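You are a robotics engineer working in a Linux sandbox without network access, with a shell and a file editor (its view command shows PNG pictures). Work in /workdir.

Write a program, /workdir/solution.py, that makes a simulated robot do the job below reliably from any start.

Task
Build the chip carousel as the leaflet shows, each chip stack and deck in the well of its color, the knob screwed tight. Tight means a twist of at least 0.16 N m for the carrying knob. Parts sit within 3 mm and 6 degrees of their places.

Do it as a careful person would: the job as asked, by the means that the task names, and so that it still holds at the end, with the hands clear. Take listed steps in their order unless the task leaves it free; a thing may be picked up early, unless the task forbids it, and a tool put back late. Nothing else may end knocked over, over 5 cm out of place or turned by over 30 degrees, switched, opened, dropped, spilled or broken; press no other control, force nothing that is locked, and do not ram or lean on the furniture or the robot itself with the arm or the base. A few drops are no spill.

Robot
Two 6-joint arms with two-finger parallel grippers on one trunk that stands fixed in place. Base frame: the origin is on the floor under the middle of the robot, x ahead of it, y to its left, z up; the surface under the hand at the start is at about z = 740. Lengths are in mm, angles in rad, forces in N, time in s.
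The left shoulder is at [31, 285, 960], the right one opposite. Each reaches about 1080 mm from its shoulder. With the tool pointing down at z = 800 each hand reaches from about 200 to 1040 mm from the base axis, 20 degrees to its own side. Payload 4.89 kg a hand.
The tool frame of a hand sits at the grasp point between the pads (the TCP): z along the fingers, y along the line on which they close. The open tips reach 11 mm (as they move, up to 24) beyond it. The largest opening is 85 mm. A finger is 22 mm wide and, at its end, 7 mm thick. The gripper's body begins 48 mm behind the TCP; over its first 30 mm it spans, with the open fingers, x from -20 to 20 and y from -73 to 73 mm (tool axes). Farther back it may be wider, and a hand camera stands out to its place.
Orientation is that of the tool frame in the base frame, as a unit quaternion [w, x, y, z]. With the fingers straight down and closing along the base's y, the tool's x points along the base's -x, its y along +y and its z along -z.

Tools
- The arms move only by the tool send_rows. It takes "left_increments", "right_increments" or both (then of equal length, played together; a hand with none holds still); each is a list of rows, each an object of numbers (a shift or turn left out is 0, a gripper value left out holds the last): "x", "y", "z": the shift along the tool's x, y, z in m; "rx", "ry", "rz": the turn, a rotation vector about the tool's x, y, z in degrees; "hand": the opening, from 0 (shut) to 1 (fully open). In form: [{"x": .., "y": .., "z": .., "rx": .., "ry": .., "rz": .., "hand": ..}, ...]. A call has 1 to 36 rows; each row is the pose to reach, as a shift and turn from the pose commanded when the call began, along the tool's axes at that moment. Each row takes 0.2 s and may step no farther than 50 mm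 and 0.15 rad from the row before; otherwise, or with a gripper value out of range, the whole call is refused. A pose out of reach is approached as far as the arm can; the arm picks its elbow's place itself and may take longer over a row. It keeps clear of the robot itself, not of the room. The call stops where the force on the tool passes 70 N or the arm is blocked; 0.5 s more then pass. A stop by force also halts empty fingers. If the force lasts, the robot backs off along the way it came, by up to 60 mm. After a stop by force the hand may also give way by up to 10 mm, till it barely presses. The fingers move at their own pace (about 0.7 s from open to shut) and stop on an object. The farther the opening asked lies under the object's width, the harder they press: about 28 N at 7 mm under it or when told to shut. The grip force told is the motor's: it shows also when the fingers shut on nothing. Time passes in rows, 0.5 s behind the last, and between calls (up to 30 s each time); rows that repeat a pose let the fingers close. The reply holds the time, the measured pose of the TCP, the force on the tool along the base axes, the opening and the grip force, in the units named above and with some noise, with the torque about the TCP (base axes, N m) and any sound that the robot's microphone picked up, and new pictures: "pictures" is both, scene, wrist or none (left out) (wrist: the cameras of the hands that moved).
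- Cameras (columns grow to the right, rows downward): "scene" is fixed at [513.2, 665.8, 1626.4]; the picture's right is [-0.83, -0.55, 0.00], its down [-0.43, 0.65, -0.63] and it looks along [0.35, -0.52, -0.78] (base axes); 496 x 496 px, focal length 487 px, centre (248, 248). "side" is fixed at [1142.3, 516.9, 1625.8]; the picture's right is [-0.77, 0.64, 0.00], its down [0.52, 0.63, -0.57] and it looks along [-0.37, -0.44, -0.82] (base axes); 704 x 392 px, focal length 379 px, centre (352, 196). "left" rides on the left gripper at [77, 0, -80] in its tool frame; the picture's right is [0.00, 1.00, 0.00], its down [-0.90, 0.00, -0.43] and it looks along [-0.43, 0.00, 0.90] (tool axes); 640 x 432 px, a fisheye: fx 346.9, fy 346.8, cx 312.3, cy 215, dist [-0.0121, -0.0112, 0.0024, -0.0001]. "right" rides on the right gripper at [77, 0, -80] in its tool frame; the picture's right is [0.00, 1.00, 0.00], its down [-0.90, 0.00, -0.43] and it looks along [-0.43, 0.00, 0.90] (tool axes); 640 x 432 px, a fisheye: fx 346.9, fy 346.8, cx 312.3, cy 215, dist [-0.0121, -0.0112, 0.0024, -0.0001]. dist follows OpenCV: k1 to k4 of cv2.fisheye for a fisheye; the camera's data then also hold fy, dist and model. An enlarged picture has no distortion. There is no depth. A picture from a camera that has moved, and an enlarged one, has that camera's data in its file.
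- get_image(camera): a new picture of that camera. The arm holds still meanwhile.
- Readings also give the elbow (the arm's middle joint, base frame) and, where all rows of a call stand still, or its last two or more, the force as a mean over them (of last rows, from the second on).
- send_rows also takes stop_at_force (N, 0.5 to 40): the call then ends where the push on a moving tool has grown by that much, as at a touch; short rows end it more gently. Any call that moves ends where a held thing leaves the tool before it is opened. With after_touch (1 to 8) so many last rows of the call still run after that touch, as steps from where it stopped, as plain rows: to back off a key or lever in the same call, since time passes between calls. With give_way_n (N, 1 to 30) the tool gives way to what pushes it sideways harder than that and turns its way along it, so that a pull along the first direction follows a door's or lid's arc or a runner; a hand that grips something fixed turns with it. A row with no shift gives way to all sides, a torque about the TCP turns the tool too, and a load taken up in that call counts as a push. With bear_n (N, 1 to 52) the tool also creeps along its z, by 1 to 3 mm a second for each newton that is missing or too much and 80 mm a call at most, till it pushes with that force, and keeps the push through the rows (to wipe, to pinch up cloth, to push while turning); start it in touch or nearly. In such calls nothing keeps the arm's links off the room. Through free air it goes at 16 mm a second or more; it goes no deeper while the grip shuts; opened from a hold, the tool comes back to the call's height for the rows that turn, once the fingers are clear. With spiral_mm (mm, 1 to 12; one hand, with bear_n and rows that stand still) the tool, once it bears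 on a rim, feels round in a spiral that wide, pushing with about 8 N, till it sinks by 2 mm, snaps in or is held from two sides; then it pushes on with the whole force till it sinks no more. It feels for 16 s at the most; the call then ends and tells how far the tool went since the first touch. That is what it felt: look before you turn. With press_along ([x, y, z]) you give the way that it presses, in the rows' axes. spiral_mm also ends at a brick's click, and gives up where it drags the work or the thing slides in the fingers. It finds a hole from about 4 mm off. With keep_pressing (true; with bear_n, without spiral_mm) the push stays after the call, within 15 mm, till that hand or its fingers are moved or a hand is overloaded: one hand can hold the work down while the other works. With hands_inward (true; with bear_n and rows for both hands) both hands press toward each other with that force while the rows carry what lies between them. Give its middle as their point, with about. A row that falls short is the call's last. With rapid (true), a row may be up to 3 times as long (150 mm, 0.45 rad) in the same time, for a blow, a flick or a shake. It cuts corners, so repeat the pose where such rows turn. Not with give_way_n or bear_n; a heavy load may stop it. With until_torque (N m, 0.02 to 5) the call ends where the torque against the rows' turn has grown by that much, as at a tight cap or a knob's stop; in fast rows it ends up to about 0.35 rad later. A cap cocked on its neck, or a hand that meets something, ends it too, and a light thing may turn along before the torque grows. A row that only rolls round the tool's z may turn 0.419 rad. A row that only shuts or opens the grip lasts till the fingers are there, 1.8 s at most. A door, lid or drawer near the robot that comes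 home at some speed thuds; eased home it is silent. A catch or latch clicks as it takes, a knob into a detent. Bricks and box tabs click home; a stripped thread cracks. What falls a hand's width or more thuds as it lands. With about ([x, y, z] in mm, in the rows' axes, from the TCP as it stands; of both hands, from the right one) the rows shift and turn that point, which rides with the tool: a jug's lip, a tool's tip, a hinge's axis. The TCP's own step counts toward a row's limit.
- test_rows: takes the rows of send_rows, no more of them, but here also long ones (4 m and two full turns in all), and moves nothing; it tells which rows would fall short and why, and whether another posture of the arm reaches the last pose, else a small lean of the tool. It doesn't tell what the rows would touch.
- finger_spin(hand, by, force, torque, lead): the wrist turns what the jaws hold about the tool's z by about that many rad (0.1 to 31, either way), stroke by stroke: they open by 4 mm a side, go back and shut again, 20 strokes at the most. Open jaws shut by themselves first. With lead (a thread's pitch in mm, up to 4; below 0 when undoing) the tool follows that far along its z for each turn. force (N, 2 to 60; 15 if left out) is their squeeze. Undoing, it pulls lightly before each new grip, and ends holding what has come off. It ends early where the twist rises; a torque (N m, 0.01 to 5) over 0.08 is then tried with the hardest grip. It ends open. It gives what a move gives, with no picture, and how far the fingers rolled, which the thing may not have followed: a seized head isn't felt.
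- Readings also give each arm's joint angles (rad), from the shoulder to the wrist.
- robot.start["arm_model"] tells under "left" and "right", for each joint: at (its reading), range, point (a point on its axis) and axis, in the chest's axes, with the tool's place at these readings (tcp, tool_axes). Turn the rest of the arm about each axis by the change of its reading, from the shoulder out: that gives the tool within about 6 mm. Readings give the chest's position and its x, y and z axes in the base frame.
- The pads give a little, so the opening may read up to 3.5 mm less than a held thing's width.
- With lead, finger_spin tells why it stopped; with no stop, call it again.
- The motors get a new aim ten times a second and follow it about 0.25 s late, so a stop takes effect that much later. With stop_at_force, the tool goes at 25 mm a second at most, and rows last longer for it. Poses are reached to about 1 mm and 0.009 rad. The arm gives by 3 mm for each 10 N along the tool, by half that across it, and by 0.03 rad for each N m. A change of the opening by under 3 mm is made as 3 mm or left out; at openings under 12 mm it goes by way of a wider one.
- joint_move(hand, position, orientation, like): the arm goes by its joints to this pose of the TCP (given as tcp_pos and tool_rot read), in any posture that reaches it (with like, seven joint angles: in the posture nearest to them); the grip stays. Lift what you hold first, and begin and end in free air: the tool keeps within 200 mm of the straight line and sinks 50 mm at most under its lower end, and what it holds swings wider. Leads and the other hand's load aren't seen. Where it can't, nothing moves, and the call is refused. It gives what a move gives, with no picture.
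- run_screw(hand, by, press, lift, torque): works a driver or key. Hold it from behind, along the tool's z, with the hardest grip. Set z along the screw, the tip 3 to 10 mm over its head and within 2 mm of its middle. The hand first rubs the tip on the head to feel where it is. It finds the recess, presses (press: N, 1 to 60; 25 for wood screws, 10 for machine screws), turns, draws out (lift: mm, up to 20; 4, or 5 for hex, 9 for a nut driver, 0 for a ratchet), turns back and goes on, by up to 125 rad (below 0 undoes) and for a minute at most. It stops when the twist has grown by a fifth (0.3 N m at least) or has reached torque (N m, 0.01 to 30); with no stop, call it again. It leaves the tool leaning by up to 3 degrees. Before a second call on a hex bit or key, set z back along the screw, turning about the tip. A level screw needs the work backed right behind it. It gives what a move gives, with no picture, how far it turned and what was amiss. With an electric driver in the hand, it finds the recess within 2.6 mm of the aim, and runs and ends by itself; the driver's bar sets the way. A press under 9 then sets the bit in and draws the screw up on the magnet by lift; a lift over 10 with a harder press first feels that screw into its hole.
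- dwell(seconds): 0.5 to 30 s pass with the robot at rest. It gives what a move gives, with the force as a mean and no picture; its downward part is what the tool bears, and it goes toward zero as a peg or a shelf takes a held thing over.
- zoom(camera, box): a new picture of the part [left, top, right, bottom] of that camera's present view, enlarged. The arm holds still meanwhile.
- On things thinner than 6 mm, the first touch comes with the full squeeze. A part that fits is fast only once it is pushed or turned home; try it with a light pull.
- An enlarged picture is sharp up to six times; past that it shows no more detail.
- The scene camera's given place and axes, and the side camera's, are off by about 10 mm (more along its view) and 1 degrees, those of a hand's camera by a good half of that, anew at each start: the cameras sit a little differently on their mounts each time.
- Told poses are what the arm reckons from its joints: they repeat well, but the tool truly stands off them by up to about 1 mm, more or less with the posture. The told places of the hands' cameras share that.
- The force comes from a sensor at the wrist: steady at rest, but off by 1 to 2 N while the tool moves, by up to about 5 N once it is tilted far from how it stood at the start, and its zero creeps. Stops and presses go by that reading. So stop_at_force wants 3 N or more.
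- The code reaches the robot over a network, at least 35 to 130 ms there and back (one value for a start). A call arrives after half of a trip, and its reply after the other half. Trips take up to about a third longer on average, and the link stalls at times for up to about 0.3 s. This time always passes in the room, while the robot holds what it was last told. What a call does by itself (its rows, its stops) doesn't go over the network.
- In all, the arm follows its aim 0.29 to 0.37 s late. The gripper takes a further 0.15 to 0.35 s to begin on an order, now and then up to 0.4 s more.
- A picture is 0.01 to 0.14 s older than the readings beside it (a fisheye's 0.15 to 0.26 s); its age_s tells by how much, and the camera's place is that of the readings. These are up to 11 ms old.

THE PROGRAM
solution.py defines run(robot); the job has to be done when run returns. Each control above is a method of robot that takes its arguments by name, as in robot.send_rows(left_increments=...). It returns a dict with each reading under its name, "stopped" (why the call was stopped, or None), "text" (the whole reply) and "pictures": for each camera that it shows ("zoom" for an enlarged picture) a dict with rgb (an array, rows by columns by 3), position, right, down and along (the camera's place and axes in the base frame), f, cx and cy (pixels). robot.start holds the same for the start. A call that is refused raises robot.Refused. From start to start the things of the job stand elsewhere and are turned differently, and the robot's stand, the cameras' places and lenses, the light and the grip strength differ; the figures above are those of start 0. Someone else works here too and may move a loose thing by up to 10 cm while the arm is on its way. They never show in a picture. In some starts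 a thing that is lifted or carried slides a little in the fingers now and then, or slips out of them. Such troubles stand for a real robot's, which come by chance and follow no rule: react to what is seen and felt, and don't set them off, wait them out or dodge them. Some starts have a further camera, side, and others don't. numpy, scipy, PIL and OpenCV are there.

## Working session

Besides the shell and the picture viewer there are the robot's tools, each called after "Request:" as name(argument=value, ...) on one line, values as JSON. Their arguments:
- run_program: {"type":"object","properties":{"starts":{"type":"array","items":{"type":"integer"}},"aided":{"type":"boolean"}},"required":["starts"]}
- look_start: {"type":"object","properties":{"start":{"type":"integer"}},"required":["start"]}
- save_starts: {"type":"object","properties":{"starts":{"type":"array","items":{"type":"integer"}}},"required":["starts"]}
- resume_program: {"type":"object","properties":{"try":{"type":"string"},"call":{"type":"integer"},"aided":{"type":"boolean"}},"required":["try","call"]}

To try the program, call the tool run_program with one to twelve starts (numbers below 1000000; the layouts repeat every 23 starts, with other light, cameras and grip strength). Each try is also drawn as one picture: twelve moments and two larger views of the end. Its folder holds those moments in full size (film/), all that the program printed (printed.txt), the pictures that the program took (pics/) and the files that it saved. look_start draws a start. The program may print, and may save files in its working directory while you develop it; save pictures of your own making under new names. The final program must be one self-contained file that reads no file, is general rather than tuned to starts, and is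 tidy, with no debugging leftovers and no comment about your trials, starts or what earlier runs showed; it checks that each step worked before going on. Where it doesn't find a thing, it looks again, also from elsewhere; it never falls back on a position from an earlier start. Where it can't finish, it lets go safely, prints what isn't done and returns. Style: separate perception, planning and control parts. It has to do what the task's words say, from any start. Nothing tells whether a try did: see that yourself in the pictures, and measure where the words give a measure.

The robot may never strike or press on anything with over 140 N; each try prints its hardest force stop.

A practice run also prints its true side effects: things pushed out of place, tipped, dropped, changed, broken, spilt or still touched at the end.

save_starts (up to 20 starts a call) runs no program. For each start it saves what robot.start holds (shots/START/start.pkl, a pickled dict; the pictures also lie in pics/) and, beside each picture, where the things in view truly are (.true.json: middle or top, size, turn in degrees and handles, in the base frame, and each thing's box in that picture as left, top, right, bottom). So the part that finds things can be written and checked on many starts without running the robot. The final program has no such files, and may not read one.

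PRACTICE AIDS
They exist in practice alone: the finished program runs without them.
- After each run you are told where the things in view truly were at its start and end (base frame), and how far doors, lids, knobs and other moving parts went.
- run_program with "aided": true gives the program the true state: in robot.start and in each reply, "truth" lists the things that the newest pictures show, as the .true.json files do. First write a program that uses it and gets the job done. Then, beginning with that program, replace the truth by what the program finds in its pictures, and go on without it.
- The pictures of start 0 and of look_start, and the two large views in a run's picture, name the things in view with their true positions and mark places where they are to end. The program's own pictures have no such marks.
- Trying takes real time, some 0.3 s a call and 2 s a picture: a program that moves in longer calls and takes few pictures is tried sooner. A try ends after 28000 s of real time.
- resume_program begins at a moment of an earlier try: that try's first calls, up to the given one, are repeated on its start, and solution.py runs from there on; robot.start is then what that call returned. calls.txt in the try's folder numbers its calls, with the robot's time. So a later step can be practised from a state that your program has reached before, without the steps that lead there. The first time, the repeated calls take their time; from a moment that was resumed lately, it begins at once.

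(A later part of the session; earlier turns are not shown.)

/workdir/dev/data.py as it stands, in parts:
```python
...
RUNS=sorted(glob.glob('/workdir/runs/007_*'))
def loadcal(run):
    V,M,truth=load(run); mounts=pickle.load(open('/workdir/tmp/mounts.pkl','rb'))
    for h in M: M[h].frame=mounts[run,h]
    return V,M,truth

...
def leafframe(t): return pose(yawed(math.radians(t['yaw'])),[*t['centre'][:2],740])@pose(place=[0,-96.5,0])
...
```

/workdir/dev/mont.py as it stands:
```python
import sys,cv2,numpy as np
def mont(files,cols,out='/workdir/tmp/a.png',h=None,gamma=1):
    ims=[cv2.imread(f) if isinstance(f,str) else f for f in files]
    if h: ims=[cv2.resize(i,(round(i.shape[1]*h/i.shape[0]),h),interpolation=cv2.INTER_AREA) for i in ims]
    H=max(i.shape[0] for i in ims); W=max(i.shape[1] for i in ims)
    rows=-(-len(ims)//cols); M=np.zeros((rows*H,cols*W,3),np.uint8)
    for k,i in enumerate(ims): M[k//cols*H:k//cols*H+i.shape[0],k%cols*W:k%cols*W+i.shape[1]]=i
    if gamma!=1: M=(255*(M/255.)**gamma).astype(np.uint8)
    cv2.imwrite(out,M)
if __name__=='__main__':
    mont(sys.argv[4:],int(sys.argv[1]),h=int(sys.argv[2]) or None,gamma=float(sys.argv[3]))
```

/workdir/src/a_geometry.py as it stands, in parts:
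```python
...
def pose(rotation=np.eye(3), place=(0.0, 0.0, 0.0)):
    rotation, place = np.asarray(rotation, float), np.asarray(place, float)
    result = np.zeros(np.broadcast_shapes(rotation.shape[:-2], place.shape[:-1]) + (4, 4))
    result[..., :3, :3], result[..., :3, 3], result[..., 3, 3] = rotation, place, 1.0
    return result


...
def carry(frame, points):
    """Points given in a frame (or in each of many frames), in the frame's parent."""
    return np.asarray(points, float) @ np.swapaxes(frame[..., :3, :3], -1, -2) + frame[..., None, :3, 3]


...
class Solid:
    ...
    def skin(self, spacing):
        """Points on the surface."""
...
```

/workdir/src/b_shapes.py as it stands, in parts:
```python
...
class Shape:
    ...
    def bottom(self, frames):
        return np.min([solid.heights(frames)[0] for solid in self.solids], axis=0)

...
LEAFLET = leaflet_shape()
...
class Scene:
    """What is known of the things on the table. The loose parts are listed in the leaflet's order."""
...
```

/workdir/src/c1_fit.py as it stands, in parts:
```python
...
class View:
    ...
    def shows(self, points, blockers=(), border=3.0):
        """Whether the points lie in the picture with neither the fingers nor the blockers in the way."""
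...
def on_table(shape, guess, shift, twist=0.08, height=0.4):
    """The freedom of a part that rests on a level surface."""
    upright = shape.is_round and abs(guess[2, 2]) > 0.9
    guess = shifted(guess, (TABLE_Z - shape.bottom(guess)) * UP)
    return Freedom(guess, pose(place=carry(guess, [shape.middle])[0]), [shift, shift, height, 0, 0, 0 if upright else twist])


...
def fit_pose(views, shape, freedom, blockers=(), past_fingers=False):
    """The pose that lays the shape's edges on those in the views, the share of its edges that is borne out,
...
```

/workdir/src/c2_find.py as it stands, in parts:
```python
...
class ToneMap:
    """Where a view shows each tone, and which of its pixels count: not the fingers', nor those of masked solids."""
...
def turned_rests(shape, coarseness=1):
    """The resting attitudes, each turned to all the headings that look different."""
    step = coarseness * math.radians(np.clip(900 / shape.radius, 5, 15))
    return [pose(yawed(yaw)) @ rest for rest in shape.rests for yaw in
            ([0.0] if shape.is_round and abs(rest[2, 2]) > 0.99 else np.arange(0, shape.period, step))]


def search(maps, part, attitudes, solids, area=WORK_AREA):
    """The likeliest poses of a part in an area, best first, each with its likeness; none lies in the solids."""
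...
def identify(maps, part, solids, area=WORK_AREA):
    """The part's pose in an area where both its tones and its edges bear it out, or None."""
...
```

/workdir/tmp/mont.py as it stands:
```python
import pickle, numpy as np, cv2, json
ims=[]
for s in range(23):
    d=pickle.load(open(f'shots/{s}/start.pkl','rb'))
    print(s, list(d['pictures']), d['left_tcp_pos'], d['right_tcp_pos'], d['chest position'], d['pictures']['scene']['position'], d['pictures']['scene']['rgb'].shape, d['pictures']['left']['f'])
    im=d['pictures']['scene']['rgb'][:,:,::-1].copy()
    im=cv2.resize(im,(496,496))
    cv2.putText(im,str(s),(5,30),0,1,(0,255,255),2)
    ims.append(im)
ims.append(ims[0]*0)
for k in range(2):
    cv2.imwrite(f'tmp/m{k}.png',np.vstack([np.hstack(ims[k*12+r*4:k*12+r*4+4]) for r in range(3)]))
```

View /workdir/tmp/a.png

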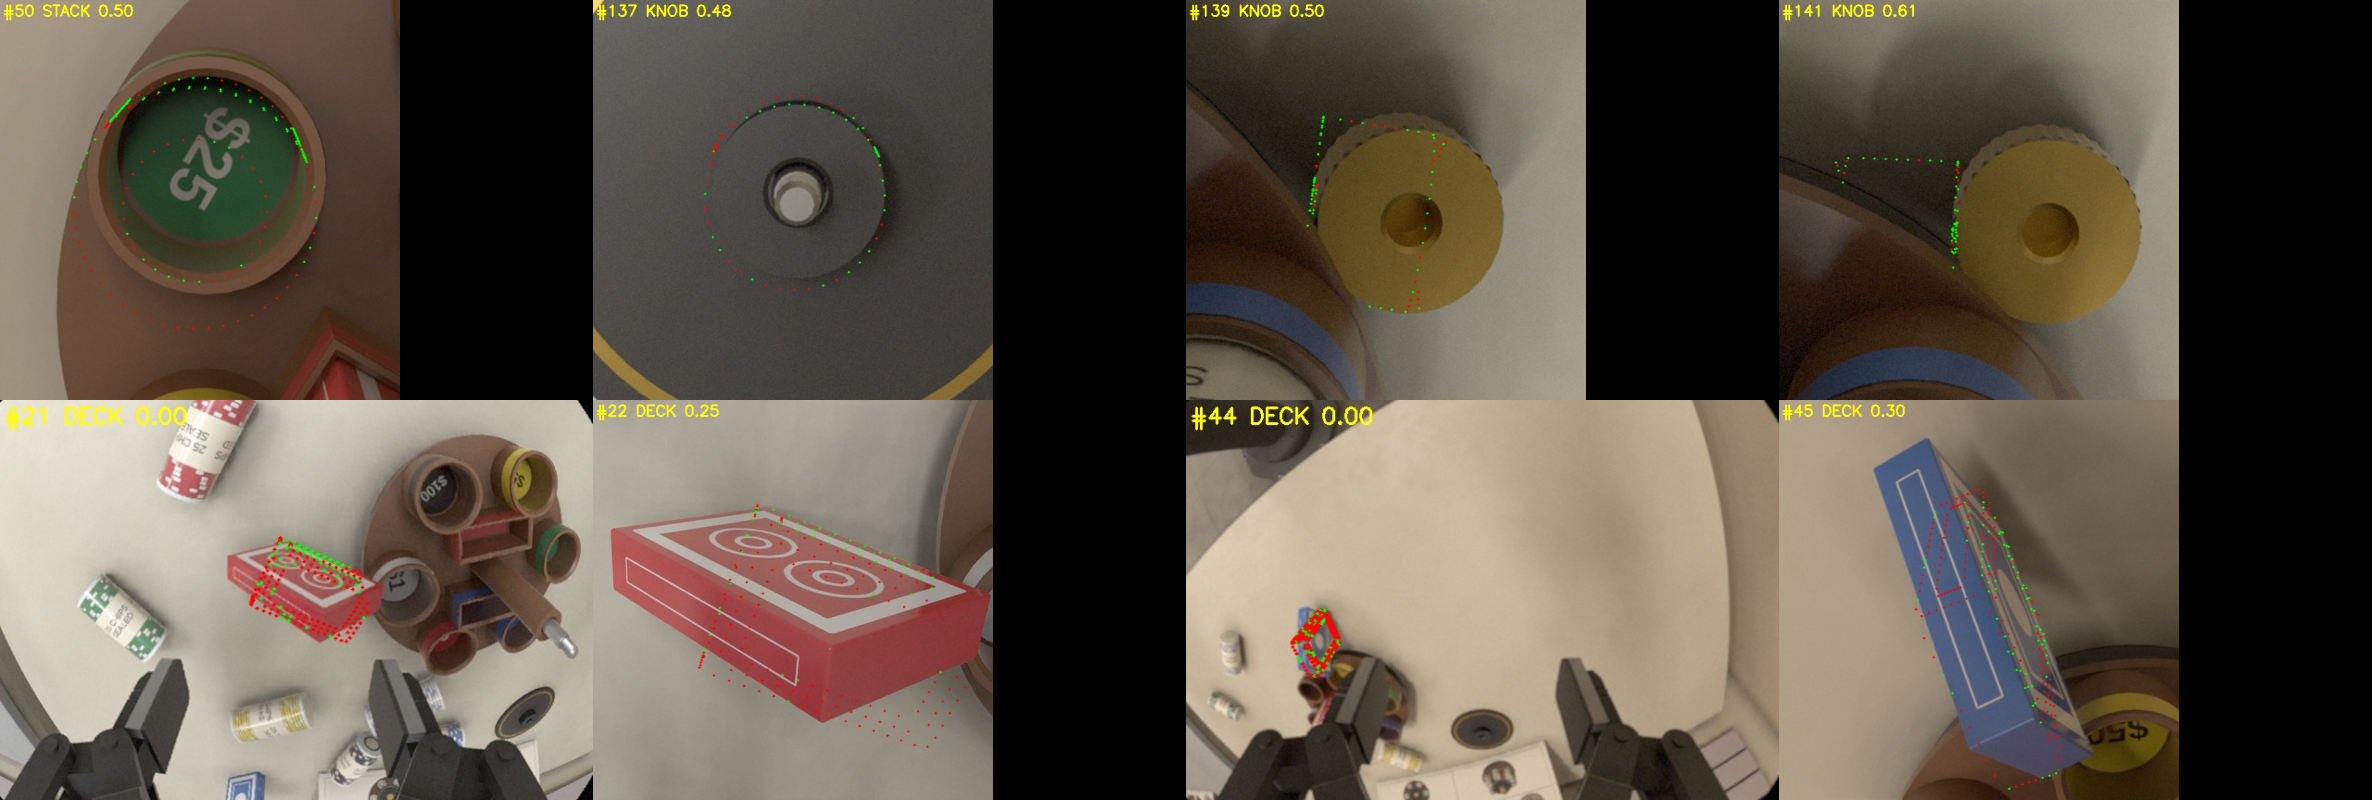

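```bash
cd /workdir; cat > tmp/t26.py <<'E'
import sys; sys.argv=sys.argv[:1]
exec(open('/workdir/dev/data.py').read())
for run in RUNS[:6]:
    V,M,truth=loadcal(run); maps=[ToneMap(v) for k,v in V.items() if k.startswith('surv')]
    p=Scene().leaflet; lt=[t for t in truth if t['name']=='leaflet']
    found=search(maps,p,turned_rests(LEAFLET),[])
    print(run[-7:],len(maps),lt and (leafframe(lt[0])[:2,3],lt[0]['yaw']),[(f[:2,3],round(float(s),2)) for f,s in found[:2]],end=' ')
    f=identify(maps,p,[]); print(None if f is None else f[:3,3])
    if found:
        fr=found[0][0]; points=carry(fr,LEAFLET.skin[::len(LEAFLET.skin)//20])
        views=sorted((m.view for m in maps),key=lambda v:-v.shows(points).mean()/np.linalg.norm(v.eye-points[0]))[:2]
        print('   ',fit_pose(views,LEAFLET,on_table(LEAFLET,fr,4,.03))[1:],LEAFLET.bottom(fr),fr[2,3],LEAFLET.bottom(pose()))
E
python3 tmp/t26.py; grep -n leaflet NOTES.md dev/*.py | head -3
```

```text
start24 8 (array([941.56,  37.63]), -88.0) [(array([938.,  40.]), 0.88), (array([962.,  32.]), 0.72)] None
    (np.float32(0.15468086), 170) 673.8372641067554 740.0 -66.16273589324462
start25 8 (array([860.5,  55. ]), -90.0) [(array([858.,  48.]), 0.9), (array([866.,  72.]), 0.78)] None
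    (np.float32(0.093608305), 170) 673.8372641067554 740.0 -66.16273589324462
start26 8 (array([1007.5,  250. ]), -90.0) [(array([1010.,  248.]), 0.88), (array([1018.,  272.]), 0.74)] None
    (np.float32(0.10200188), 170) 673.8372641067554 740.0 -66.16273589324462
start27 8 (array([989.51, 189.32]), -89.0) [(array([986., 192.]), 0.88), (array([1010.,  184.]), 0.74)] None
    (np.float32(0.10610214), 170) 673.8372641067554 740.0 -66.16273589324462
start28 8 (array([1007.5,  150. ]), -90.0) [(array([1010.,  152.]), 0.89), (array([986., 144.]), 0.72)] None
    (np.float32(0.13427693), 158) 673.8372641067554 740.0 -66.16273589324462
start29 8 (array([961.51, 182.32]), -89.0) [(array([962., 184.]), 0.88), (array([970., 208.]), 0.73)] None
    (np.float32(0.1312371), 170) 673.8372641067554 740.0 -66.16273589324462
dev/collect.py:53:            if t['name'] in('leaflet','chip drum') or (h=='right')!=(X[1]<0): continue
dev/data.py:39:    return [Part('drum',DRUM),Part('foot',FOOT),Part('leaflet',LEAFLET),Part('cover',COVER)]+[Part(c+' deck',DECK,c) for c in SLOTS]+[Part(c+' stack',STACK,c) for c in('red','blue','green','yellow','black','white')]+[Part('race',RACE),Part('knob',KNOB)]
dev/data.py:42:    c=[(np.linalg.norm(((leafframe(t) if p.shape is LEAFLET else tframe(t))[:3,3]-f[:3,3])),i) for i,t in enumerate(truth) if SH.get(t['name'],LEAFLET if t['name']=='leaflet' else None) is p.shape]
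```

```bash
cd /workdir; wc -l src/*; cat dev/build.sh; cat src/a_geometry.py src/b_shapes.py
```

```text
  155 src/a_geometry.py
  331 src/b_shapes.py
  208 src/c1_fit.py
  237 src/c2_find.py
   64 src/d1_kinematics.py
  376 src/d2_plan.py
  135 src/e_control.py
  401 src/f_job.py
 1907 total
#!/bin/bash
cd /workdir; cat src/*.py > solution.py; [ "$1" = final ] || cat dev/trace.py >> solution.py
[ "$1" = inject ] && { cat dev/inject.py >> solution.py; echo "_SEED = ${2:-0}" >> solution.py; }
python3 -m py_compile solution.py && wc -l solution.py
"""Build the chip carousel: ball race, drum, decks, chip stacks, cover and knob, in the leaflet's order.

The file has six parts: geometry, the parts' shapes, perception, planning, control and the job.
Lengths are in mm, angles in rad, forces in N; a pose is a 4 x 4 matrix in the base frame.
"""
import contextlib
import itertools
import math
from dataclasses import dataclass, replace
from functools import cached_property, lru_cache

import cv2
import numpy as np
from scipy.spatial.transform import Rotation

# ======================================================================================================
# Geometry
# ======================================================================================================

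TABLE_Z = 740.0
UP = np.array([0.0, 0.0, 1.0])
TOOL_DOWN = np.diag([-1.0, 1.0, -1.0])


def turn(vector):
    """The rotation matrix of a rotation vector (or of an array of them)."""
    return Rotation.from_rotvec(np.reshape(vector, (-1, 3))).as_matrix().reshape(np.shape(vector) + (3,))


def turn_vector(matrix):
    return Rotation.from_matrix(np.reshape(matrix, (-1, 3, 3))).as_rotvec().reshape(np.shape(matrix)[:-1])


def yawed(angle):
    return turn(np.multiply.outer(angle, UP))


def pose(rotation=np.eye(3), place=(0.0, 0.0, 0.0)):
    rotation, place = np.asarray(rotation, float), np.asarray(place, float)
    result = np.zeros(np.broadcast_shapes(rotation.shape[:-2], place.shape[:-1]) + (4, 4))
    result[..., :3, :3], result[..., :3, 3], result[..., 3, 3] = rotation, place, 1.0
    return result


def inverse(frame):
    return np.linalg.inv(frame)


def shifted(frame, shift):
    """The pose moved along the base axes."""
    return pose(frame[..., :3, :3], frame[..., :3, 3] + shift)


def carry(frame, points):
    """Points given in a frame (or in each of many frames), in the frame's parent."""
    return np.asarray(points, float) @ np.swapaxes(frame[..., :3, :3], -1, -2) + frame[..., None, :3, 3]


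def unit(vector):
    return vector / (np.linalg.norm(vector, axis=-1, keepdims=True) + 1e-12)


def dot(a, b):
    return np.sum(a * b, axis=-1)


def aligned(a, b):
    """The least rotation that takes direction a to direction b."""
    axis = np.cross(a, b)
    return turn(unit(axis) * math.atan2(np.linalg.norm(axis), np.dot(a, b)))


def gap_between(a, b):
    """Distance and angle between two poses."""
    return np.linalg.norm(a[:3, 3] - b[:3, 3]), np.linalg.norm(turn_vector(a[:3, :3].T @ b[:3, :3]))


def ring(count, start=0.0):
    """Unit vectors evenly spread round the z axis."""
    angle = start + np.arange(count) * 2 * np.pi / count
    return np.stack([np.cos(angle), np.sin(angle), np.zeros(count)], axis=-1)


def grid(*axes):
    return np.stack(np.meshgrid(*axes, indexing="ij"), axis=-1).reshape(-1, len(axes))


class Solid:
    """A box, or a cylinder along its own z, given by its middle's pose and its half sizes."""

    def __init__(self, frame, half, is_round):
        self.frame, self.half, self.is_round = frame, np.asarray(half, float), is_round

    def moved(self, frame):
        return Solid(frame @ self.frame, self.half, self.is_round)

    @cached_property
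    def bounds(self):
        """The lowest and highest corner of an upright box round the solid."""
        reach = np.abs(self.frame[:3, :3]) @ self.half
        return self.frame[:3, 3] - reach, self.frame[:3, 3] + reach

    def heights(self, frames):
        """The solid's lowest and highest z when it is moved by each of the frames."""
        x, y, z, middle = np.moveaxis((frames @ self.frame)[..., 2, :], -1, 0)
        flat = np.hypot(x, y) * self.half[0] if self.is_round else np.abs(x) * self.half[0] + np.abs(y) * self.half[1]
        return middle - flat - np.abs(z) * self.half[2], middle + flat + np.abs(z) * self.half[2]

    def local(self, points):
        return (points - self.frame[:3, 3]) @ self.frame[:3, :3]

    def distance(self, points):
        """Signed distance from the surface."""
        p = np.abs(self.local(points))
        if self.is_round:
            excess = [np.hypot(p[..., 0], p[..., 1]) - self.half[0], p[..., 2] - self.half[2]]
        else:
            excess = [p[..., i] - self.half[i] for i in range(3)]
        outside = np.sqrt(sum(np.maximum(e, 0) ** 2 for e in excess))
        return outside + np.minimum(np.maximum.reduce(excess), 0)

    def hides(self, eye, points, grown=0.0):
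        """Whether the solid, grown by a margin, cuts the lines from the eye to the points."""
        start, half = self.local(eye), self.half + grown
        way = self.local(points) - start + 1e-9
        near, far = np.zeros(way.shape[:-1]), np.ones(way.shape[:-1])
        for i in [2] if self.is_round else range(3):
            a, b = (-half[i] - start[i]) / way[..., i], (half[i] - start[i]) / way[..., i]
            near, far = np.maximum(near, np.minimum(a, b)), np.minimum(far, np.maximum(a, b))
        if self.is_round:
            square, middle = dot(way[..., :2], way[..., :2]), -way[..., :2] @ start[:2]
            root = np.sqrt(np.maximum(middle ** 2 - square * (start[:2] @ start[:2] - half[0] ** 2), 0))
            near, far = np.maximum(near, (middle - root) / square), np.minimum(far, (middle + root) / square)
        return near < far

    def skin(self, spacing):
        """Points on the surface."""
        x, y, z = (np.linspace(-h, h, 2 + int(2 * h / spacing)) for h in self.half)
        if self.is_round:
            rim = ring(max(8, int(2 * np.pi * self.half[0] / spacing))) * self.half[0]
            disc = grid(x, y, z[[0, -1]])
            points = np.vstack([rim + h * UP for h in z] + [disc[np.hypot(disc[:, 0], disc[:, 1]) < self.half[0]]])
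        else:
            points = grid(x, y, z)
            points = points[(np.abs(points) > self.half - 1e-6).any(axis=1)]
        return carry(self.frame, points)


def cylinder(radius, low, high, at=(0.0, 0.0)):
    return Solid(pose(place=[at[0], at[1], (low + high) / 2]), [radius, radius, (high - low) / 2], True)


def box(low, high):
    low, high = np.array(low, float), np.array(high, float)
    return Solid(pose(place=(low + high) / 2), np.abs(high - low) / 2, False)


# ======================================================================================================
# Shapes of the parts and of the hand
# ======================================================================================================

LIGHTER, DARKER, ANY = np.full(3, 3 ** -0.5), np.full(3, -3 ** -0.5), np.zeros(3)
WARMER = np.array([0.8, 0.3, -0.52])
X_AXIS, Y_AXIS = np.eye(3)[:2]


def edge_table(points, along, across, contrast=ANY, wall=ANY):
    """Points on an edge, each with the edge's direction, the way across it, and how the colour before the
    edge differs from that behind it. With a wall's normal, a point counts only where that wall faces the camera."""
    return np.stack(np.broadcast_arrays(points, along, across, contrast, wall), axis=1).astype(float)


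def circle(radius, z, contrast=ANY, at=(0.0, 0.0), facing=0.0, across=None):
    out = ring(int(np.clip(radius * 2.5, 16, 90)), 0.1)
    return edge_table(out * radius + [at[0], at[1], z], np.cross(UP, out), out if across is None else across,
                      contrast, out * facing)


def line(a, b, across, contrast=ANY, spacing=6.0):
    a, b = np.array(a, float), np.array(b, float)
    count = max(8, int(np.linalg.norm(b - a) / spacing))
    return edge_table(a + np.outer((np.arange(count) + 1) / (count + 1), b - a), unit(b - a), across, contrast)


def rectangle(half_x, half_y, z, contrast=ANY, at=(0.0, 0.0)):
    corners = np.array([[1, 1, 0], [-1, 1, 0], [-1, -1, 0], [1, -1, 0]]) * [half_x, half_y, 0] + [at[0], at[1], z]
    return np.vstack([line(a, b, np.cross(unit(b - a), UP), contrast)
                      for a, b in zip(corners, np.roll(corners, -1, axis=0))])


def printed(half_across, half_up, normal, contrast):
    """A rectangle printed on an upright face of a deck, which counts where that face is turned to the camera."""
    normal = np.array(normal, float)
    axes = np.stack([np.cross(UP, normal), UP, normal])
    table = rectangle(half_across, half_up, np.abs(normal) @ DECK_HALF, contrast)
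    table[:, :3], table[:, 4] = table[:, :3] @ axes, normal
    return table


@dataclass
class Patch:
    """Points on a surface, with its normals, that should show a tone ("own": the part's colour) or lack it."""
    tone: str
    points: np.ndarray
    normals: np.ndarray
    wanted: bool = True


def disc(tone, radii, z, count=10, wanted=True, at=(0.0, 0.0), normal=UP):
    points = np.vstack([ring(count, i) * r + [at[0], at[1], z] for i, r in enumerate(radii)])
    return Patch(tone, points, normal + 0 * points, wanted)


def band(tone, radius, heights, count=10, wanted=True):
    normals = np.vstack([ring(count, i) for i, _ in enumerate(heights)])
    return Patch(tone, normals * radius + np.outer(np.repeat(heights, count), UP), normals, wanted)


@dataclass
class Grip:
    """A place to hold a part: the point between the pads, the closing axis (None: any way round), the width,
    and how far the tips reach past the point. The tips stay above the floor, a height on the upright part."""
    point: tuple
    axis: object
    width: float
    depth: float
    floor: float = -np.inf


class Shape:
    """A kind of thing: solids for contact and hiding, edges and barrels (radius, low, high) to fit, patches
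    to search for, the attitudes in which it rests (upright first) and the grips that it offers."""

    def __init__(self, solids, edges, patches, barrels=(), rests=(), grips=(), is_round=True, period=np.pi):
        self.solids, self.edges, self.patches, self.barrels = solids, np.vstack(edges), patches, barrels
        self.grips, self.is_round, self.period = grips, is_round, period
        self.skin = np.vstack([s.skin(9.0) for s in solids])
        self.middle = (self.skin.min(axis=0) + self.skin.max(axis=0)) / 2
        self.radius = np.linalg.norm(self.skin - self.middle, axis=1).max()
        self.rests = np.array([pose(r, -self.bottom(pose(r)) * UP) for r in [np.eye(3), *rests]])

    def bottom(self, frames):
        return np.min([solid.heights(frames)[0] for solid in self.solids], axis=0)

    def top(self, frames):
        return np.max([solid.heights(frames)[1] for solid in self.solids], axis=0)

    def edges_seen_from(self, eye):
        """The table of edge points that the shape itself doesn't hide from an eye given in its frame."""
        tables = [self.edges[dot(self.edges[:, 4], eye - self.edges[:, 0]) >= 0]]
        for radius, low, high in self.barrels:
            away = math.hypot(eye[0], eye[1])
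            for sign in (-1, 1) if away > 1.5 * radius else ():
                out = yawed(math.atan2(eye[1], eye[0]) + sign * math.acos(radius / away))[:, 0]
                tables.append(line(out * radius + low * UP, out * radius + high * UP, out, ANY, 2.5))
        return self.unhidden(np.vstack(tables), eye)

    def unhidden(self, table, eye):
        for solid in self.solids:
            table = table[~solid.hides(eye, table[:, 0] + 1.5 * unit(eye - table[:, 0]), -0.7)]
        return table


SPINDLE_TOP, KNOB_SEAT, FOOT_TOP, RACE_HEIGHT, TUBE_TOP, COVER_HEIGHT = 156.0, 145.5, 18.0, 10.0, 100.0, 16.0
WELL_RIM, WELL_FLOOR = 34.0, 6.0
WELLS = dict(zip(("white", "red", "blue", "green", "yellow", "black"), ring(6)[:, :2] * 73.9))
SLOTS = {"blue": np.array([0.0, 29.0]), "red": np.array([0.0, -29.0])}
DECK_HALF = np.array([29.2, 9.1, 45.6])
ON_SIDE, ON_FACE, OVERTURNED = turn(Y_AXIS * np.pi / 2), turn(X_AXIS * np.pi / 2), turn(Y_AXIS * np.pi)

FOOT = Shape(
    solids=[cylinder(90, 0, 11), cylinder(55, 0, FOOT_TOP - 1), cylinder(5, 0, 144), cylinder(4, 0, SPINDLE_TOP)],
    edges=[circle(89.4, 11, DARKER, facing=-1), circle(89.7, 0, DARKER, facing=1)],
    barrels=[(5, 45, 142), (4, 145, 153)],
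    patches=[disc("black", (50, 70), 15), disc("black", (83,), 11, 20), disc("plain", (99,), 5, 20)])
RACE = Shape(
    solids=[cylinder(27, 0, RACE_HEIGHT)],
    edges=[circle(26.92, RACE_HEIGHT), circle(26.92, 0, facing=1), circle(5.7, RACE_HEIGHT, DARKER, facing=1)],
    barrels=[(26.92, -1, RACE_HEIGHT + 1)],
    patches=[disc("light", (13, 18), 10), disc("light", (23,), 10, 16), disc("light", (33,), 10, 16, wanted=False),
             disc("light", (1.5,), 10, 3, wanted=False)],
    grips=[Grip((0, 0, 5), None, 54, 11, floor=1.5)])
DRUM = Shape(
    solids=[cylinder(99, 0, WELL_FLOOR), cylinder(11, 0, TUBE_TOP)]
    + [cylinder(24.5, 0, WELL_RIM, at) for at in WELLS.values()]
    + [box([-33.4, y - 13.5, 0], [33.4, y + 13.5, WELL_RIM]) for _, y in SLOTS.values()],
    edges=[circle(98.8, WELL_FLOOR, DARKER, facing=-1), circle(98.8, 0, DARKER, facing=1),
           circle(11.1, TUBE_TOP), circle(5.5, TUBE_TOP - 0.8, DARKER)]
    + [circle(r, WELL_RIM, contrast, at) for at in WELLS.values() for r, contrast in ((24.45, ANY), (22, DARKER))]
    + [rectangle(33.4, 13.5, WELL_RIM, LIGHTER, at) for at in SLOTS.values()],
    barrels=[(11, 45, 98)],
    patches=[disc("brown", (30, 60), 20), disc("brown", (91,), 6, 24), disc("brown", (112,), 10, 24, wanted=False)],
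    grips=[Grip((0, 0, 85), None, 22, 15)], is_round=False, period=0.01)
DECK = Shape(
    solids=[box(-DECK_HALF, DECK_HALF)],
    edges=[rectangle(*DECK_HALF[:2], s * DECK_HALF[2]) for s in (-1, 1)]
    + [line(c - DECK_HALF * UP, c + DECK_HALF * UP, c) for c in grid([-1, 1], [-1, 1], [0]) * DECK_HALF]
    + [edge for s in (-1, 1) for edge in (printed(24.7, 40.75, s * Y_AXIS, LIGHTER), printed(19.8, 34.4, s * Y_AXIS, DARKER),
                                          printed(4.0, 36.75, s * X_AXIS, LIGHTER))],
    patches=[Patch("own", grid(np.linspace(-26, 26, 5), [-9, 9], np.linspace(-42, 42, 5)),
                   grid(np.zeros(5), [-1, 1], np.zeros(5))),
             Patch("own", np.vstack([grid([-29, 29], [-5, 5], np.linspace(-42, 42, 5)),
                                     grid(np.linspace(-26, 26, 5), [-5, 5], [-45, 45])]),
                   np.vstack([grid([-1, 1], [0, 0], np.zeros(5)), grid(np.zeros(5), [0, 0], [-1, 1])])),
             Patch("own", grid([-36, 36], [-14, 14], [-52, 0, 52]), np.zeros((12, 3)), wanted=False)],
    rests=[ON_FACE, ON_SIDE],
    grips=[Grip((0, 0, z), axis, width, 14) for z in (31, 0) for axis, width in ((X_AXIS, 58.6), (Y_AXIS, 18))],
    is_round=False)
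STACK = Shape(
    solids=[cylinder(19.5, -41.5, 41.5)],
    edges=[edge for s in (-1, 1) for edge in (circle(19.9, s * 41.5), circle(11.8, s * 41.5, DARKER),
                                              circle(19.9, s * 38.3, DARKER, facing=1, across=s * UP),
                                              circle(19.95, s * 18.0, LIGHTER, facing=1, across=s * UP))],
    barrels=[(19.92, -41, 41)],
    patches=[band("paper", 19.5, (-14, -8, 8, 14)), band("own", 19.5, (22, 28, 35)),
             band("own", 19.5, (-22, -28, -35)), band("own", 19.5, (-14, 14), wanted=False)],
    rests=[ON_SIDE],
    grips=[Grip((0, 0, 26), None, 39, 14), Grip((0, 0, 10), None, 39, 11), Grip((0, 0, 0), None, 39, 11),
           Grip((0, 0, -10), None, 39, 11)])
COVER = Shape(
    solids=[cylinder(60, 0, 4), cylinder(16, 0, COVER_HEIGHT)],
    edges=[circle(59.8, 4, DARKER, facing=-1), circle(59.8, 0, DARKER, facing=1),
           circle(53.1, 4, WARMER), circle(49.75, 4, -WARMER), circle(16, COVER_HEIGHT)],
    patches=[disc("black", (22, 42), 4), disc("black", (51.4,), 4, 16, wanted=False), disc("dark", (54,), 4, 16),
             disc("dark", (68,), 2, 16, wanted=False)],
    grips=[Grip((0, 0, 10), None, 32, 11, floor=5.5)])
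KNOB = Shape(
    solids=[cylinder(16, 0, 21), cylinder(12, 0, 26)],
    edges=[circle(15.2, 22.1, facing=-1), circle(16, 19.5, facing=1), circle(16, 0), circle(5, 0), circle(4, 0.6)],
    barrels=[(16, 1, 19)],
    patches=[disc("gold", (6, 12), 23, normal=ANY), band("gold", 15, (4, 14)),
             disc("gold", (25,), 13, wanted=False, normal=ANY)],
    rests=[ON_SIDE, OVERTURNED],
    grips=[Grip((0, 0, 14), None, 32, 11, floor=3.0), Grip((0, 0, 13), None, 32, 4)], period=2 * np.pi)


def leaflet_shape():
    """The leaflet's board, which leans back from its lower edge; it is known by its darkest drawings."""
    sheet = pose(turn(X_AXIS * math.radians(57.5)))

    def patch(wanted, *spots):
        points = np.vstack([ring(8) * r + [x, y, 0] for x, y, r in spots])
        return Patch("dark", carry(sheet, points), sheet[:3, 2] + 0 * points, wanted)

    return Shape(solids=[box([-212, -2, -120], [212, 316, 0]).moved(sheet)],
                 edges=[circle(34, 0, DARKER, (100, 47)) @ sheet[:3, :3].T], is_round=False, period=np.pi / 3,
                 patches=[patch(True, (100, 47, 14), (100, 47, 30)), patch(True, (-100, 48, 12), (-100, 48, 27)),
                          patch(True, (-152, 208, 16), (-80, 197, 8), (-15, 197, 8), (50, 222, 20)),
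                          patch(False, (100, 47, 45)), patch(False, (-100, 48, 47)),
                          patch(False, (-170, 50, 20), (0, 45, 25), (170, 50, 20), (150, 135, 30))])


LEAFLET = leaflet_shape()
LEAFLET.rests = pose(yawed(-2 * np.pi / 3))[None]


class Assembly(Shape):
    """The carousel as built so far: its members' shapes, each with its pose on the foot."""

    def __init__(self, members):
        self.members = members
        base, seat = max(members, key=lambda member: member[0] is DRUM)
        super().__init__([solid.moved(at) for shape, at in members for solid in shape.solids], [base.edges],
                         [Patch(p.tone, carry(seat, p.points), p.normals, p.wanted) for p in base.patches],
                         is_round=base.is_round, period=base.period)

    def edges_seen_from(self, eye):
        tables = []
        for shape, at in self.members:
            table = shape.edges_seen_from(carry(inverse(at), [eye])[0])
            table[:, [0, 1, 2, 4]] = table[:, [0, 1, 2, 4]] @ at[:3, :3].T
            table[:, 0] += at[:3, 3]
            tables.append(table)
        return self.unhidden(np.vstack(tables), eye)


CAMERA_MOUNT = pose(turn([0, -math.radians(25.5), 0]) @ yawed(np.pi / 2), [77.0, 0.0, -80.0])
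FULL_OPENING = 85.0


def tip_reach(opening):
    """How far the finger tips reach beyond the TCP; they swing forward as they shut."""
    return math.sqrt(57.15 ** 2 - (opening / 2 - 5.2) ** 2) - 32.5


def inner_links(opening):
    """The two links that slant from the palm to the fingers, in the tool frame."""
    ends = np.array([[[0, s * 12.7, -77.5], [0, s * (opening / 2 + 7.5), tip_reach(opening) - 45]] for s in (-1, 1)])
    return [Solid(pose(aligned(UP, b - a), (a + b) / 2), [19.5, 6.0, 28.6], False) for a, b in ends]


def finger_solids(opening):
    """The fingers with their links and the palm, in the tool frame."""
    tip, face = tip_reach(opening), opening / 2
    solids = [box([-20, -45, -100], [20, 45, -47]), *inner_links(opening)]
    for s in (-1, 1):
        solids += [box([-11, s * face, tip - 38], [11, s * (face + 7), tip]),
                   box([-9, s * face, tip - 38], [9, s * (face + 13), tip - 6]),
                   box([-15, s * face, tip - 58], [15, s * (face + 32), tip - 37]),
                   box([-18, s * 5, -95], [18, s * (62 + 0.13 * opening), tip - 56])]
    return solids


@lru_cache(None)
def hand_points(opening):
    """Points on the hand's surface in the tool frame, each with a radius of allowance as its fourth value."""
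    fingers = finger_solids(opening)
    body = [box([-58, -15, -125], [-32, 15, -82]), box([62, -12, -119], [97, 12, -84]), box([35, -12, -150], [75, 12, -110])]
    rows = [(0, 0, z, radius) for z, radius in ((-115, 44), (-140, 44), (-165, 44), (-190, 48), (-215, 50))]
    for solid in fingers + body:
        is_finger = solid.half[0] < 12 and solid in fingers
        points = solid.skin(8.0 if is_finger else 15.0)
        outside = np.min([other.distance(points) for other in fingers], axis=0) > -1
        rows += [(*point, 0.0 if is_finger else 2.0) for point in points[outside]]
    return np.array(rows)


class Part:
    """One thing on the table. Its pose is None while it isn't known; last_at then tells where it was last."""

    def __init__(self, name, shape, colour=None):
        self.name, self.shape, self.colour = name, shape, colour
        self.frame = self.last_at = None
        self.is_inspected = self.was_sought = False
        self.setbacks = []  # the transfers that went wrong

    def lose(self):
        self.last_at, self.frame, self.is_inspected = self.middle, None, False

    @property
    def outline(self):
        return carry(self.frame, self.shape.skin[::max(1, len(self.shape.skin) // 60)])

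    @property
    def solids(self):
        return [] if self.frame is None else [solid.moved(self.frame) for solid in self.shape.solids]

    @property
    def middle(self):
        return carry(self.frame, [self.shape.middle])[0]

    def tone_of(self, patch):
        return self.colour if patch.tone == "own" else patch.tone


class Scene:
    """What is known of the things on the table. The loose parts are listed in the leaflet's order."""

    def __init__(self):
        self.leaflet, self.carousel = Part("leaflet", LEAFLET), Part("carousel", Assembly([(FOOT, pose())]))
        self.loose = [Part("ball race", RACE), Part("drum", DRUM),
                      *(Part(f"{colour} deck", DECK, colour) for colour in SLOTS),
                      *(Part(f"{colour} stack", STACK, colour) for colour in WELLS),
                      Part("cover", COVER), Part("knob", KNOB)]

    @property
    def parts(self):
        return [self.leaflet, self.carousel, *self.loose]

    @property
    def step(self):
        """The loose parts of the leaflet's next step; those come first that the filled carousel would hem in most."""
        def distance(part):
            return np.inf if part.frame is None or self.carousel.frame is None else gap_between(part.frame, self.carousel.frame)[0]

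        return sorted((part for part in self.loose if part.shape is self.loose[0].shape), key=distance)

    def is_over_carousel(self, point):
        return self.carousel.frame is not None and np.linalg.norm((point - self.carousel.middle)[:2]) < 110

    def under_drum(self):
        """The loose parts that the drum's rim would meet on its way down."""
        sweep = cylinder(104, FOOT_TOP + 6, SPINDLE_TOP).moved(self.carousel.frame)
        return [part for part in self.loose if part.shape is not DRUM and part.frame is not None
                and sweep.distance(carry(part.frame, part.shape.skin)).min() < 0]

    def solids(self, *but):
        return [solid for part in self.parts if part not in but for solid in part.solids]

    def join(self, part, seat):
        """Make a part a member of the carousel, whose heading is that of the drum once it has one."""
        if part.shape is DRUM:
            heading = math.atan2(part.frame[1, 0], part.frame[0, 0])
            self.carousel.frame = pose(yawed(heading), [*part.frame[:2, 3], TABLE_Z])
        self.loose.remove(part)
        self.carousel.shape = Assembly([*self.carousel.shape.members, (part.shape, seat)])
```

```bash
cd /workdir; cat src/c1_fit.py
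```

```text
# ======================================================================================================
# Perception
# ======================================================================================================

class Mount:
    """Where a hand's camera truly sits in the tool frame."""

    def __init__(self):
        self.frame = CAMERA_MOUNT


class View:
    """A hand camera's picture together with the tool's pose and the fingers' opening at that time."""

    def __init__(self, picture, tcp, opening, mount):
        axes = np.array([picture["right"], picture["down"], picture["along"]]).T
        self.tool = pose(Rotation.from_matrix(axes @ CAMERA_MOUNT[:3, :3].T).as_matrix(), tcp)
        self.mount, self.opening, self.rgb = mount, opening, picture["rgb"]
        self.focus = np.array([picture["f"], picture.get("fy", picture["f"])])
        self.centre = np.array([picture["cx"], picture["cy"]]) - 0.5
        self.bend = picture["dist"] if picture.get("model") == "fisheye" else None
        self.size = np.array(self.rgb.shape[1::-1])
        self.tone = cv2.GaussianBlur(np.sqrt(self.rgb.astype(np.float32)), (0, 0), 0.9)
        self.fingers = [solid.moved(self.tool) for solid in finger_solids(opening)]

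    @property
    def camera(self):
        return self.tool @ self.mount.frame

    @property
    def eye(self):
        return self.camera[:3, 3]

    def pixels_of(self, local):
        """Pixels of points given in the camera's frame."""
        if self.bend is None:
            scale = 1 / np.maximum(local[..., 2], 1e-3)
        else:
            off = np.hypot(local[..., 0], local[..., 1]) + 1e-9
            angle = np.arctan2(off, local[..., 2])
            scale = angle * np.polyval([*self.bend[::-1], 1.0], angle ** 2) / off
        return self.centre + self.focus * local[..., :2] * scale[..., None]

    def project(self, points):
        camera = self.camera
        return self.pixels_of((points - camera[:3, 3]) @ camera[:3, :3])

    def shows(self, points, blockers=(), border=3.0):
        """Whether the points lie in the picture with neither the fingers nor the blockers in the way."""
        pixels, eye = self.project(points), self.eye
        seen = ((pixels > border) & (pixels < self.size - 1 - border)).all(axis=-1)
        near = points + 2.0 * unit(eye - points)
        for solid in [*self.fingers, *blockers]:
            seen &= ~solid.hides(eye, near, 0.7)
        return seen


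def sample(image, pixels):
    """The image's values at the pixels, interpolated."""
    flat = pixels.reshape(-1, 2).astype(np.float32)
    padded = np.resize(flat, (len(flat) // 512 + 1, 512, 2))
    values = cv2.remap(image, padded, None, cv2.INTER_LINEAR, borderMode=cv2.BORDER_REPLICATE)
    return values.reshape(-1, *image.shape[2:])[:len(flat)].reshape(pixels.shape[:-1] + image.shape[2:])


def nudge(change):
    """The pose change of a shift and a rotation vector (or of many)."""
    return pose(turn(change[..., 3:]), change[..., :3])


class EdgeScan:
    """Brightness and colour steps in one view, along short lines across the edges of a posed shape."""

    STEP = 0.5

    def __init__(self, view, shape, frame, reach, blockers=(), past_fingers=False):
        table = shape.edges_seen_from(carry(inverse(frame), [view.eye])[0])
        if not past_fingers:
            table = table[view.shows(carry(frame, table[:, 0]), blockers)]
        self.view, self.points = view, table[:, 0]
        world = carry(frame, self.points)
        self.pixels = view.project(world)
        along, across = (view.project(world + 0.3 * unit(table[:, i]) @ frame[:3, :3].T) - self.pixels for i in (1, 2))
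        along = unit(along)
        self.normal = along[:, ::-1] * [-1, 1]
        self.normal *= np.where(dot(self.normal, across) < 0, -1, 1)[:, None]
        self.mm = np.linalg.norm(world - view.eye, axis=1) / view.focus[0]
        if not len(table):
            self.offsets, self.strength, self.peaks = np.zeros(3), np.zeros((0, 3)), np.zeros((0, 3))
            return
        count = int((reach / np.median(self.mm) + 2) / self.STEP)
        offsets = np.arange(-count - 1, count + 2) * self.STEP
        lines = self.pixels[:, None] + offsets[:, None] * self.normal[:, None]
        tone = sum(sample(view.tone, lines + k * along[:, None]) for k in (-2.4, -0.8, 0.8, 2.4)) / 4
        steps, contrast = tone[:, :-2] - tone[:, 2:], table[:, 3]
        self.strength = np.where(contrast.any(axis=1)[:, None], np.maximum(dot(steps, contrast[:, None]), 0),
                                 np.linalg.norm(steps, axis=-1)).astype(np.float32)
        self.offsets = offsets[1:-1]
        is_peak = self.strength >= cv2.dilate(self.strength, np.ones((1, 5), np.uint8))
        is_peak[:, [0, -1]] = False
        self.peaks = is_peak * self.strength ** 2 / (self.strength ** 2 + 0.25 ** 2)

    def motion(self, frames, mount=None):
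        """How far the edges move across themselves, in pixels, if the shape has other poses."""
        camera = self.view.camera if mount is None else self.view.tool @ mount
        return dot(self.view.pixels_of(carry(inverse(camera) @ frames, self.points)) - self.pixels, self.normal)

    def votes(self, motions, blur):
        """For each row of motions, the sum of edge evidence within about blur (mm) of the moved edges."""
        if not len(self.points):
            return np.zeros(len(motions))
        width = blur / np.median(self.mm) / self.STEP + 1
        near = np.zeros_like(self.peaks)
        for k in range(-int(2 * width), int(2 * width) + 1):
            near = np.maximum(near, np.roll(self.peaks, k, axis=1) * math.exp(-0.5 * (k / width) ** 2))
        near -= near.mean(axis=1, keepdims=True)
        index = np.clip(np.rint((motions - self.offsets[0]) / self.STEP), 0, len(self.offsets) - 1).astype(int)
        return near[np.arange(len(near)), index].sum(axis=-1)

    def match(self, window):
        """Take for each line the clearest step near the expected place: its offset (pixels) and its weight."""
        rows = np.arange(len(self.points))
        nearness = np.exp(-0.5 * (self.offsets * self.mm[:, None] / (window + 0.7 * self.mm[:, None])) ** 2)
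        best = np.clip((self.peaks * self.strength ** 0.25 * nearness).argmax(axis=1), 1, len(self.offsets) - 2)
        before, at, after = (self.strength[rows, best + k] for k in (-1, 0, 1))
        self.found = self.offsets[best] + self.STEP * np.clip(0.5 * (before - after) / (before - 2 * at + after - 1e-9), -1, 1)
        self.weight = self.peaks[rows, best]
        return self


class Freedom:
    """How a pose is expected to differ from a guess: spreads of the shift and the turn about given axes."""

    def __init__(self, guess, axes, spread):
        self.guess, self.axes, self.spread = guess, axes, np.asarray(spread, float)

    def frames(self, amounts):
        """The poses that lie so many spreads from the guess."""
        return self.axes @ nudge(amounts * self.spread) @ inverse(self.axes) @ self.guess


def on_table(shape, guess, shift, twist=0.08, height=0.4):
    """The freedom of a part that rests on a level surface."""
    upright = shape.is_round and abs(guess[2, 2]) > 0.9
    guess = shifted(guess, (TABLE_Z - shape.bottom(guess)) * UP)
    return Freedom(guess, pose(place=carry(guess, [shape.middle])[0]), [shift, shift, height, 0, 0, 0 if upright else twist])


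def in_hand(tool, guess, shift):
    """The freedom of a part between the pads: it may have slid along them and swung about the closing axis."""
    return Freedom(guess, tool, [shift, 0.7, shift, 0.003 * shift, 0.02 * shift, 0.008 * shift])


def adjust(scans, freedom, amounts, tolerance, mount=None):
    """Robust least squares of matched edges over a part's pose and, if a freedom is given, a camera's mount."""
    def errors(x):
        mounts = None if mount is None else mount.frames(x[..., 6:])
        return np.concatenate([(s.motion(freedom.frames(x[..., :6]), mounts) - s.found) * s.mm for s in scans], axis=-1)

    trust = np.concatenate([s.weight / (0.1 + 0.3 * s.mm) ** 2 * min(1.0, 40 / max(len(s.mm), 1)) for s in scans])
    probes = np.vstack([np.zeros(len(amounts)), 0.01 * np.eye(len(amounts))])
    for _ in range(4):
        values = errors(amounts + probes)
        slopes = (values[1:] - values[0]) / 0.01
        weighted = slopes * trust / (1 + (values[0] / tolerance) ** 2) ** 2
        amounts = amounts - np.linalg.solve(weighted @ slopes.T + np.eye(len(amounts)), weighted @ values[0] + amounts)
    return amounts


def fit_pose(views, shape, freedom, blockers=(), past_fingers=False):
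    """The pose that lays the shape's edges on those in the views, the share of its edges that is borne out,
    and the number of edge points in sight."""
    amounts, draws = np.zeros(6), np.random.default_rng(0).normal(size=(2500, 6))
    draws[0] = 0
    extent = np.linalg.norm(freedom.spread * [1, 1, 1, shape.radius, shape.radius, shape.radius]) / 1.5

    def scan(reach):
        return [EdgeScan(v, shape, freedom.frames(amounts), reach, blockers, past_fingers) for v in views]

    for scale in [s for s in (1.0, 0.3, 0.1) if s * extent > 0.6]:
        scans, votes = scan(2.5 * scale * extent + 1), 0
        for s in scans:
            slopes = s.motion(freedom.frames(amounts + 0.01 * np.eye(6))) / 0.01
            votes = votes + s.votes(scale * draws @ slopes, 0.15 * scale * extent + 0.1)
        amounts = amounts + scale * draws[np.argmax(votes)]
    for window in (1.2, 0.7, 0.4):
        scans = [s.match(window) for s in scan(2.5 * window)]
        amounts = adjust(scans, freedom, amounts, window)
    frame = freedom.frames(amounts)
    close = np.concatenate([s.weight * (np.abs(s.motion(frame) - s.found) < 0.7 + 0.35 / s.mm) for s in scans])
    return frame, close.sum() / max(len(close), 1), len(close)


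def fit_mount(views, shape, guess, blockers=()):
    """Set the mount of the views' camera from pictures of one part taken from all round; returns the part's pose."""
    mount = views[0].mount
    scans = [EdgeScan(v, shape, fit_pose([v], shape, on_table(shape, guess, 6, height=4), blockers)[0], 2, blockers)
             .match(0.6) for v in views]
    seat = Freedom(CAMERA_MOUNT, CAMERA_MOUNT, [6, 6, 6, 0.012, 0.012, 0.012])
    freedom, amounts = on_table(shape, guess, 10, height=1.0), np.zeros(12)
    for window in (30, 3, 1.0, 0.6, 0.4):
        amounts = adjust(scans, freedom, amounts, window, seat)
        mount.frame = seat.frames(amounts[6:])
        if window < 3:
            scans = [EdgeScan(v, shape, freedom.frames(amounts[:6]), 2, blockers).match(window) for v in views]
    return freedom.frames(amounts[:6])
```

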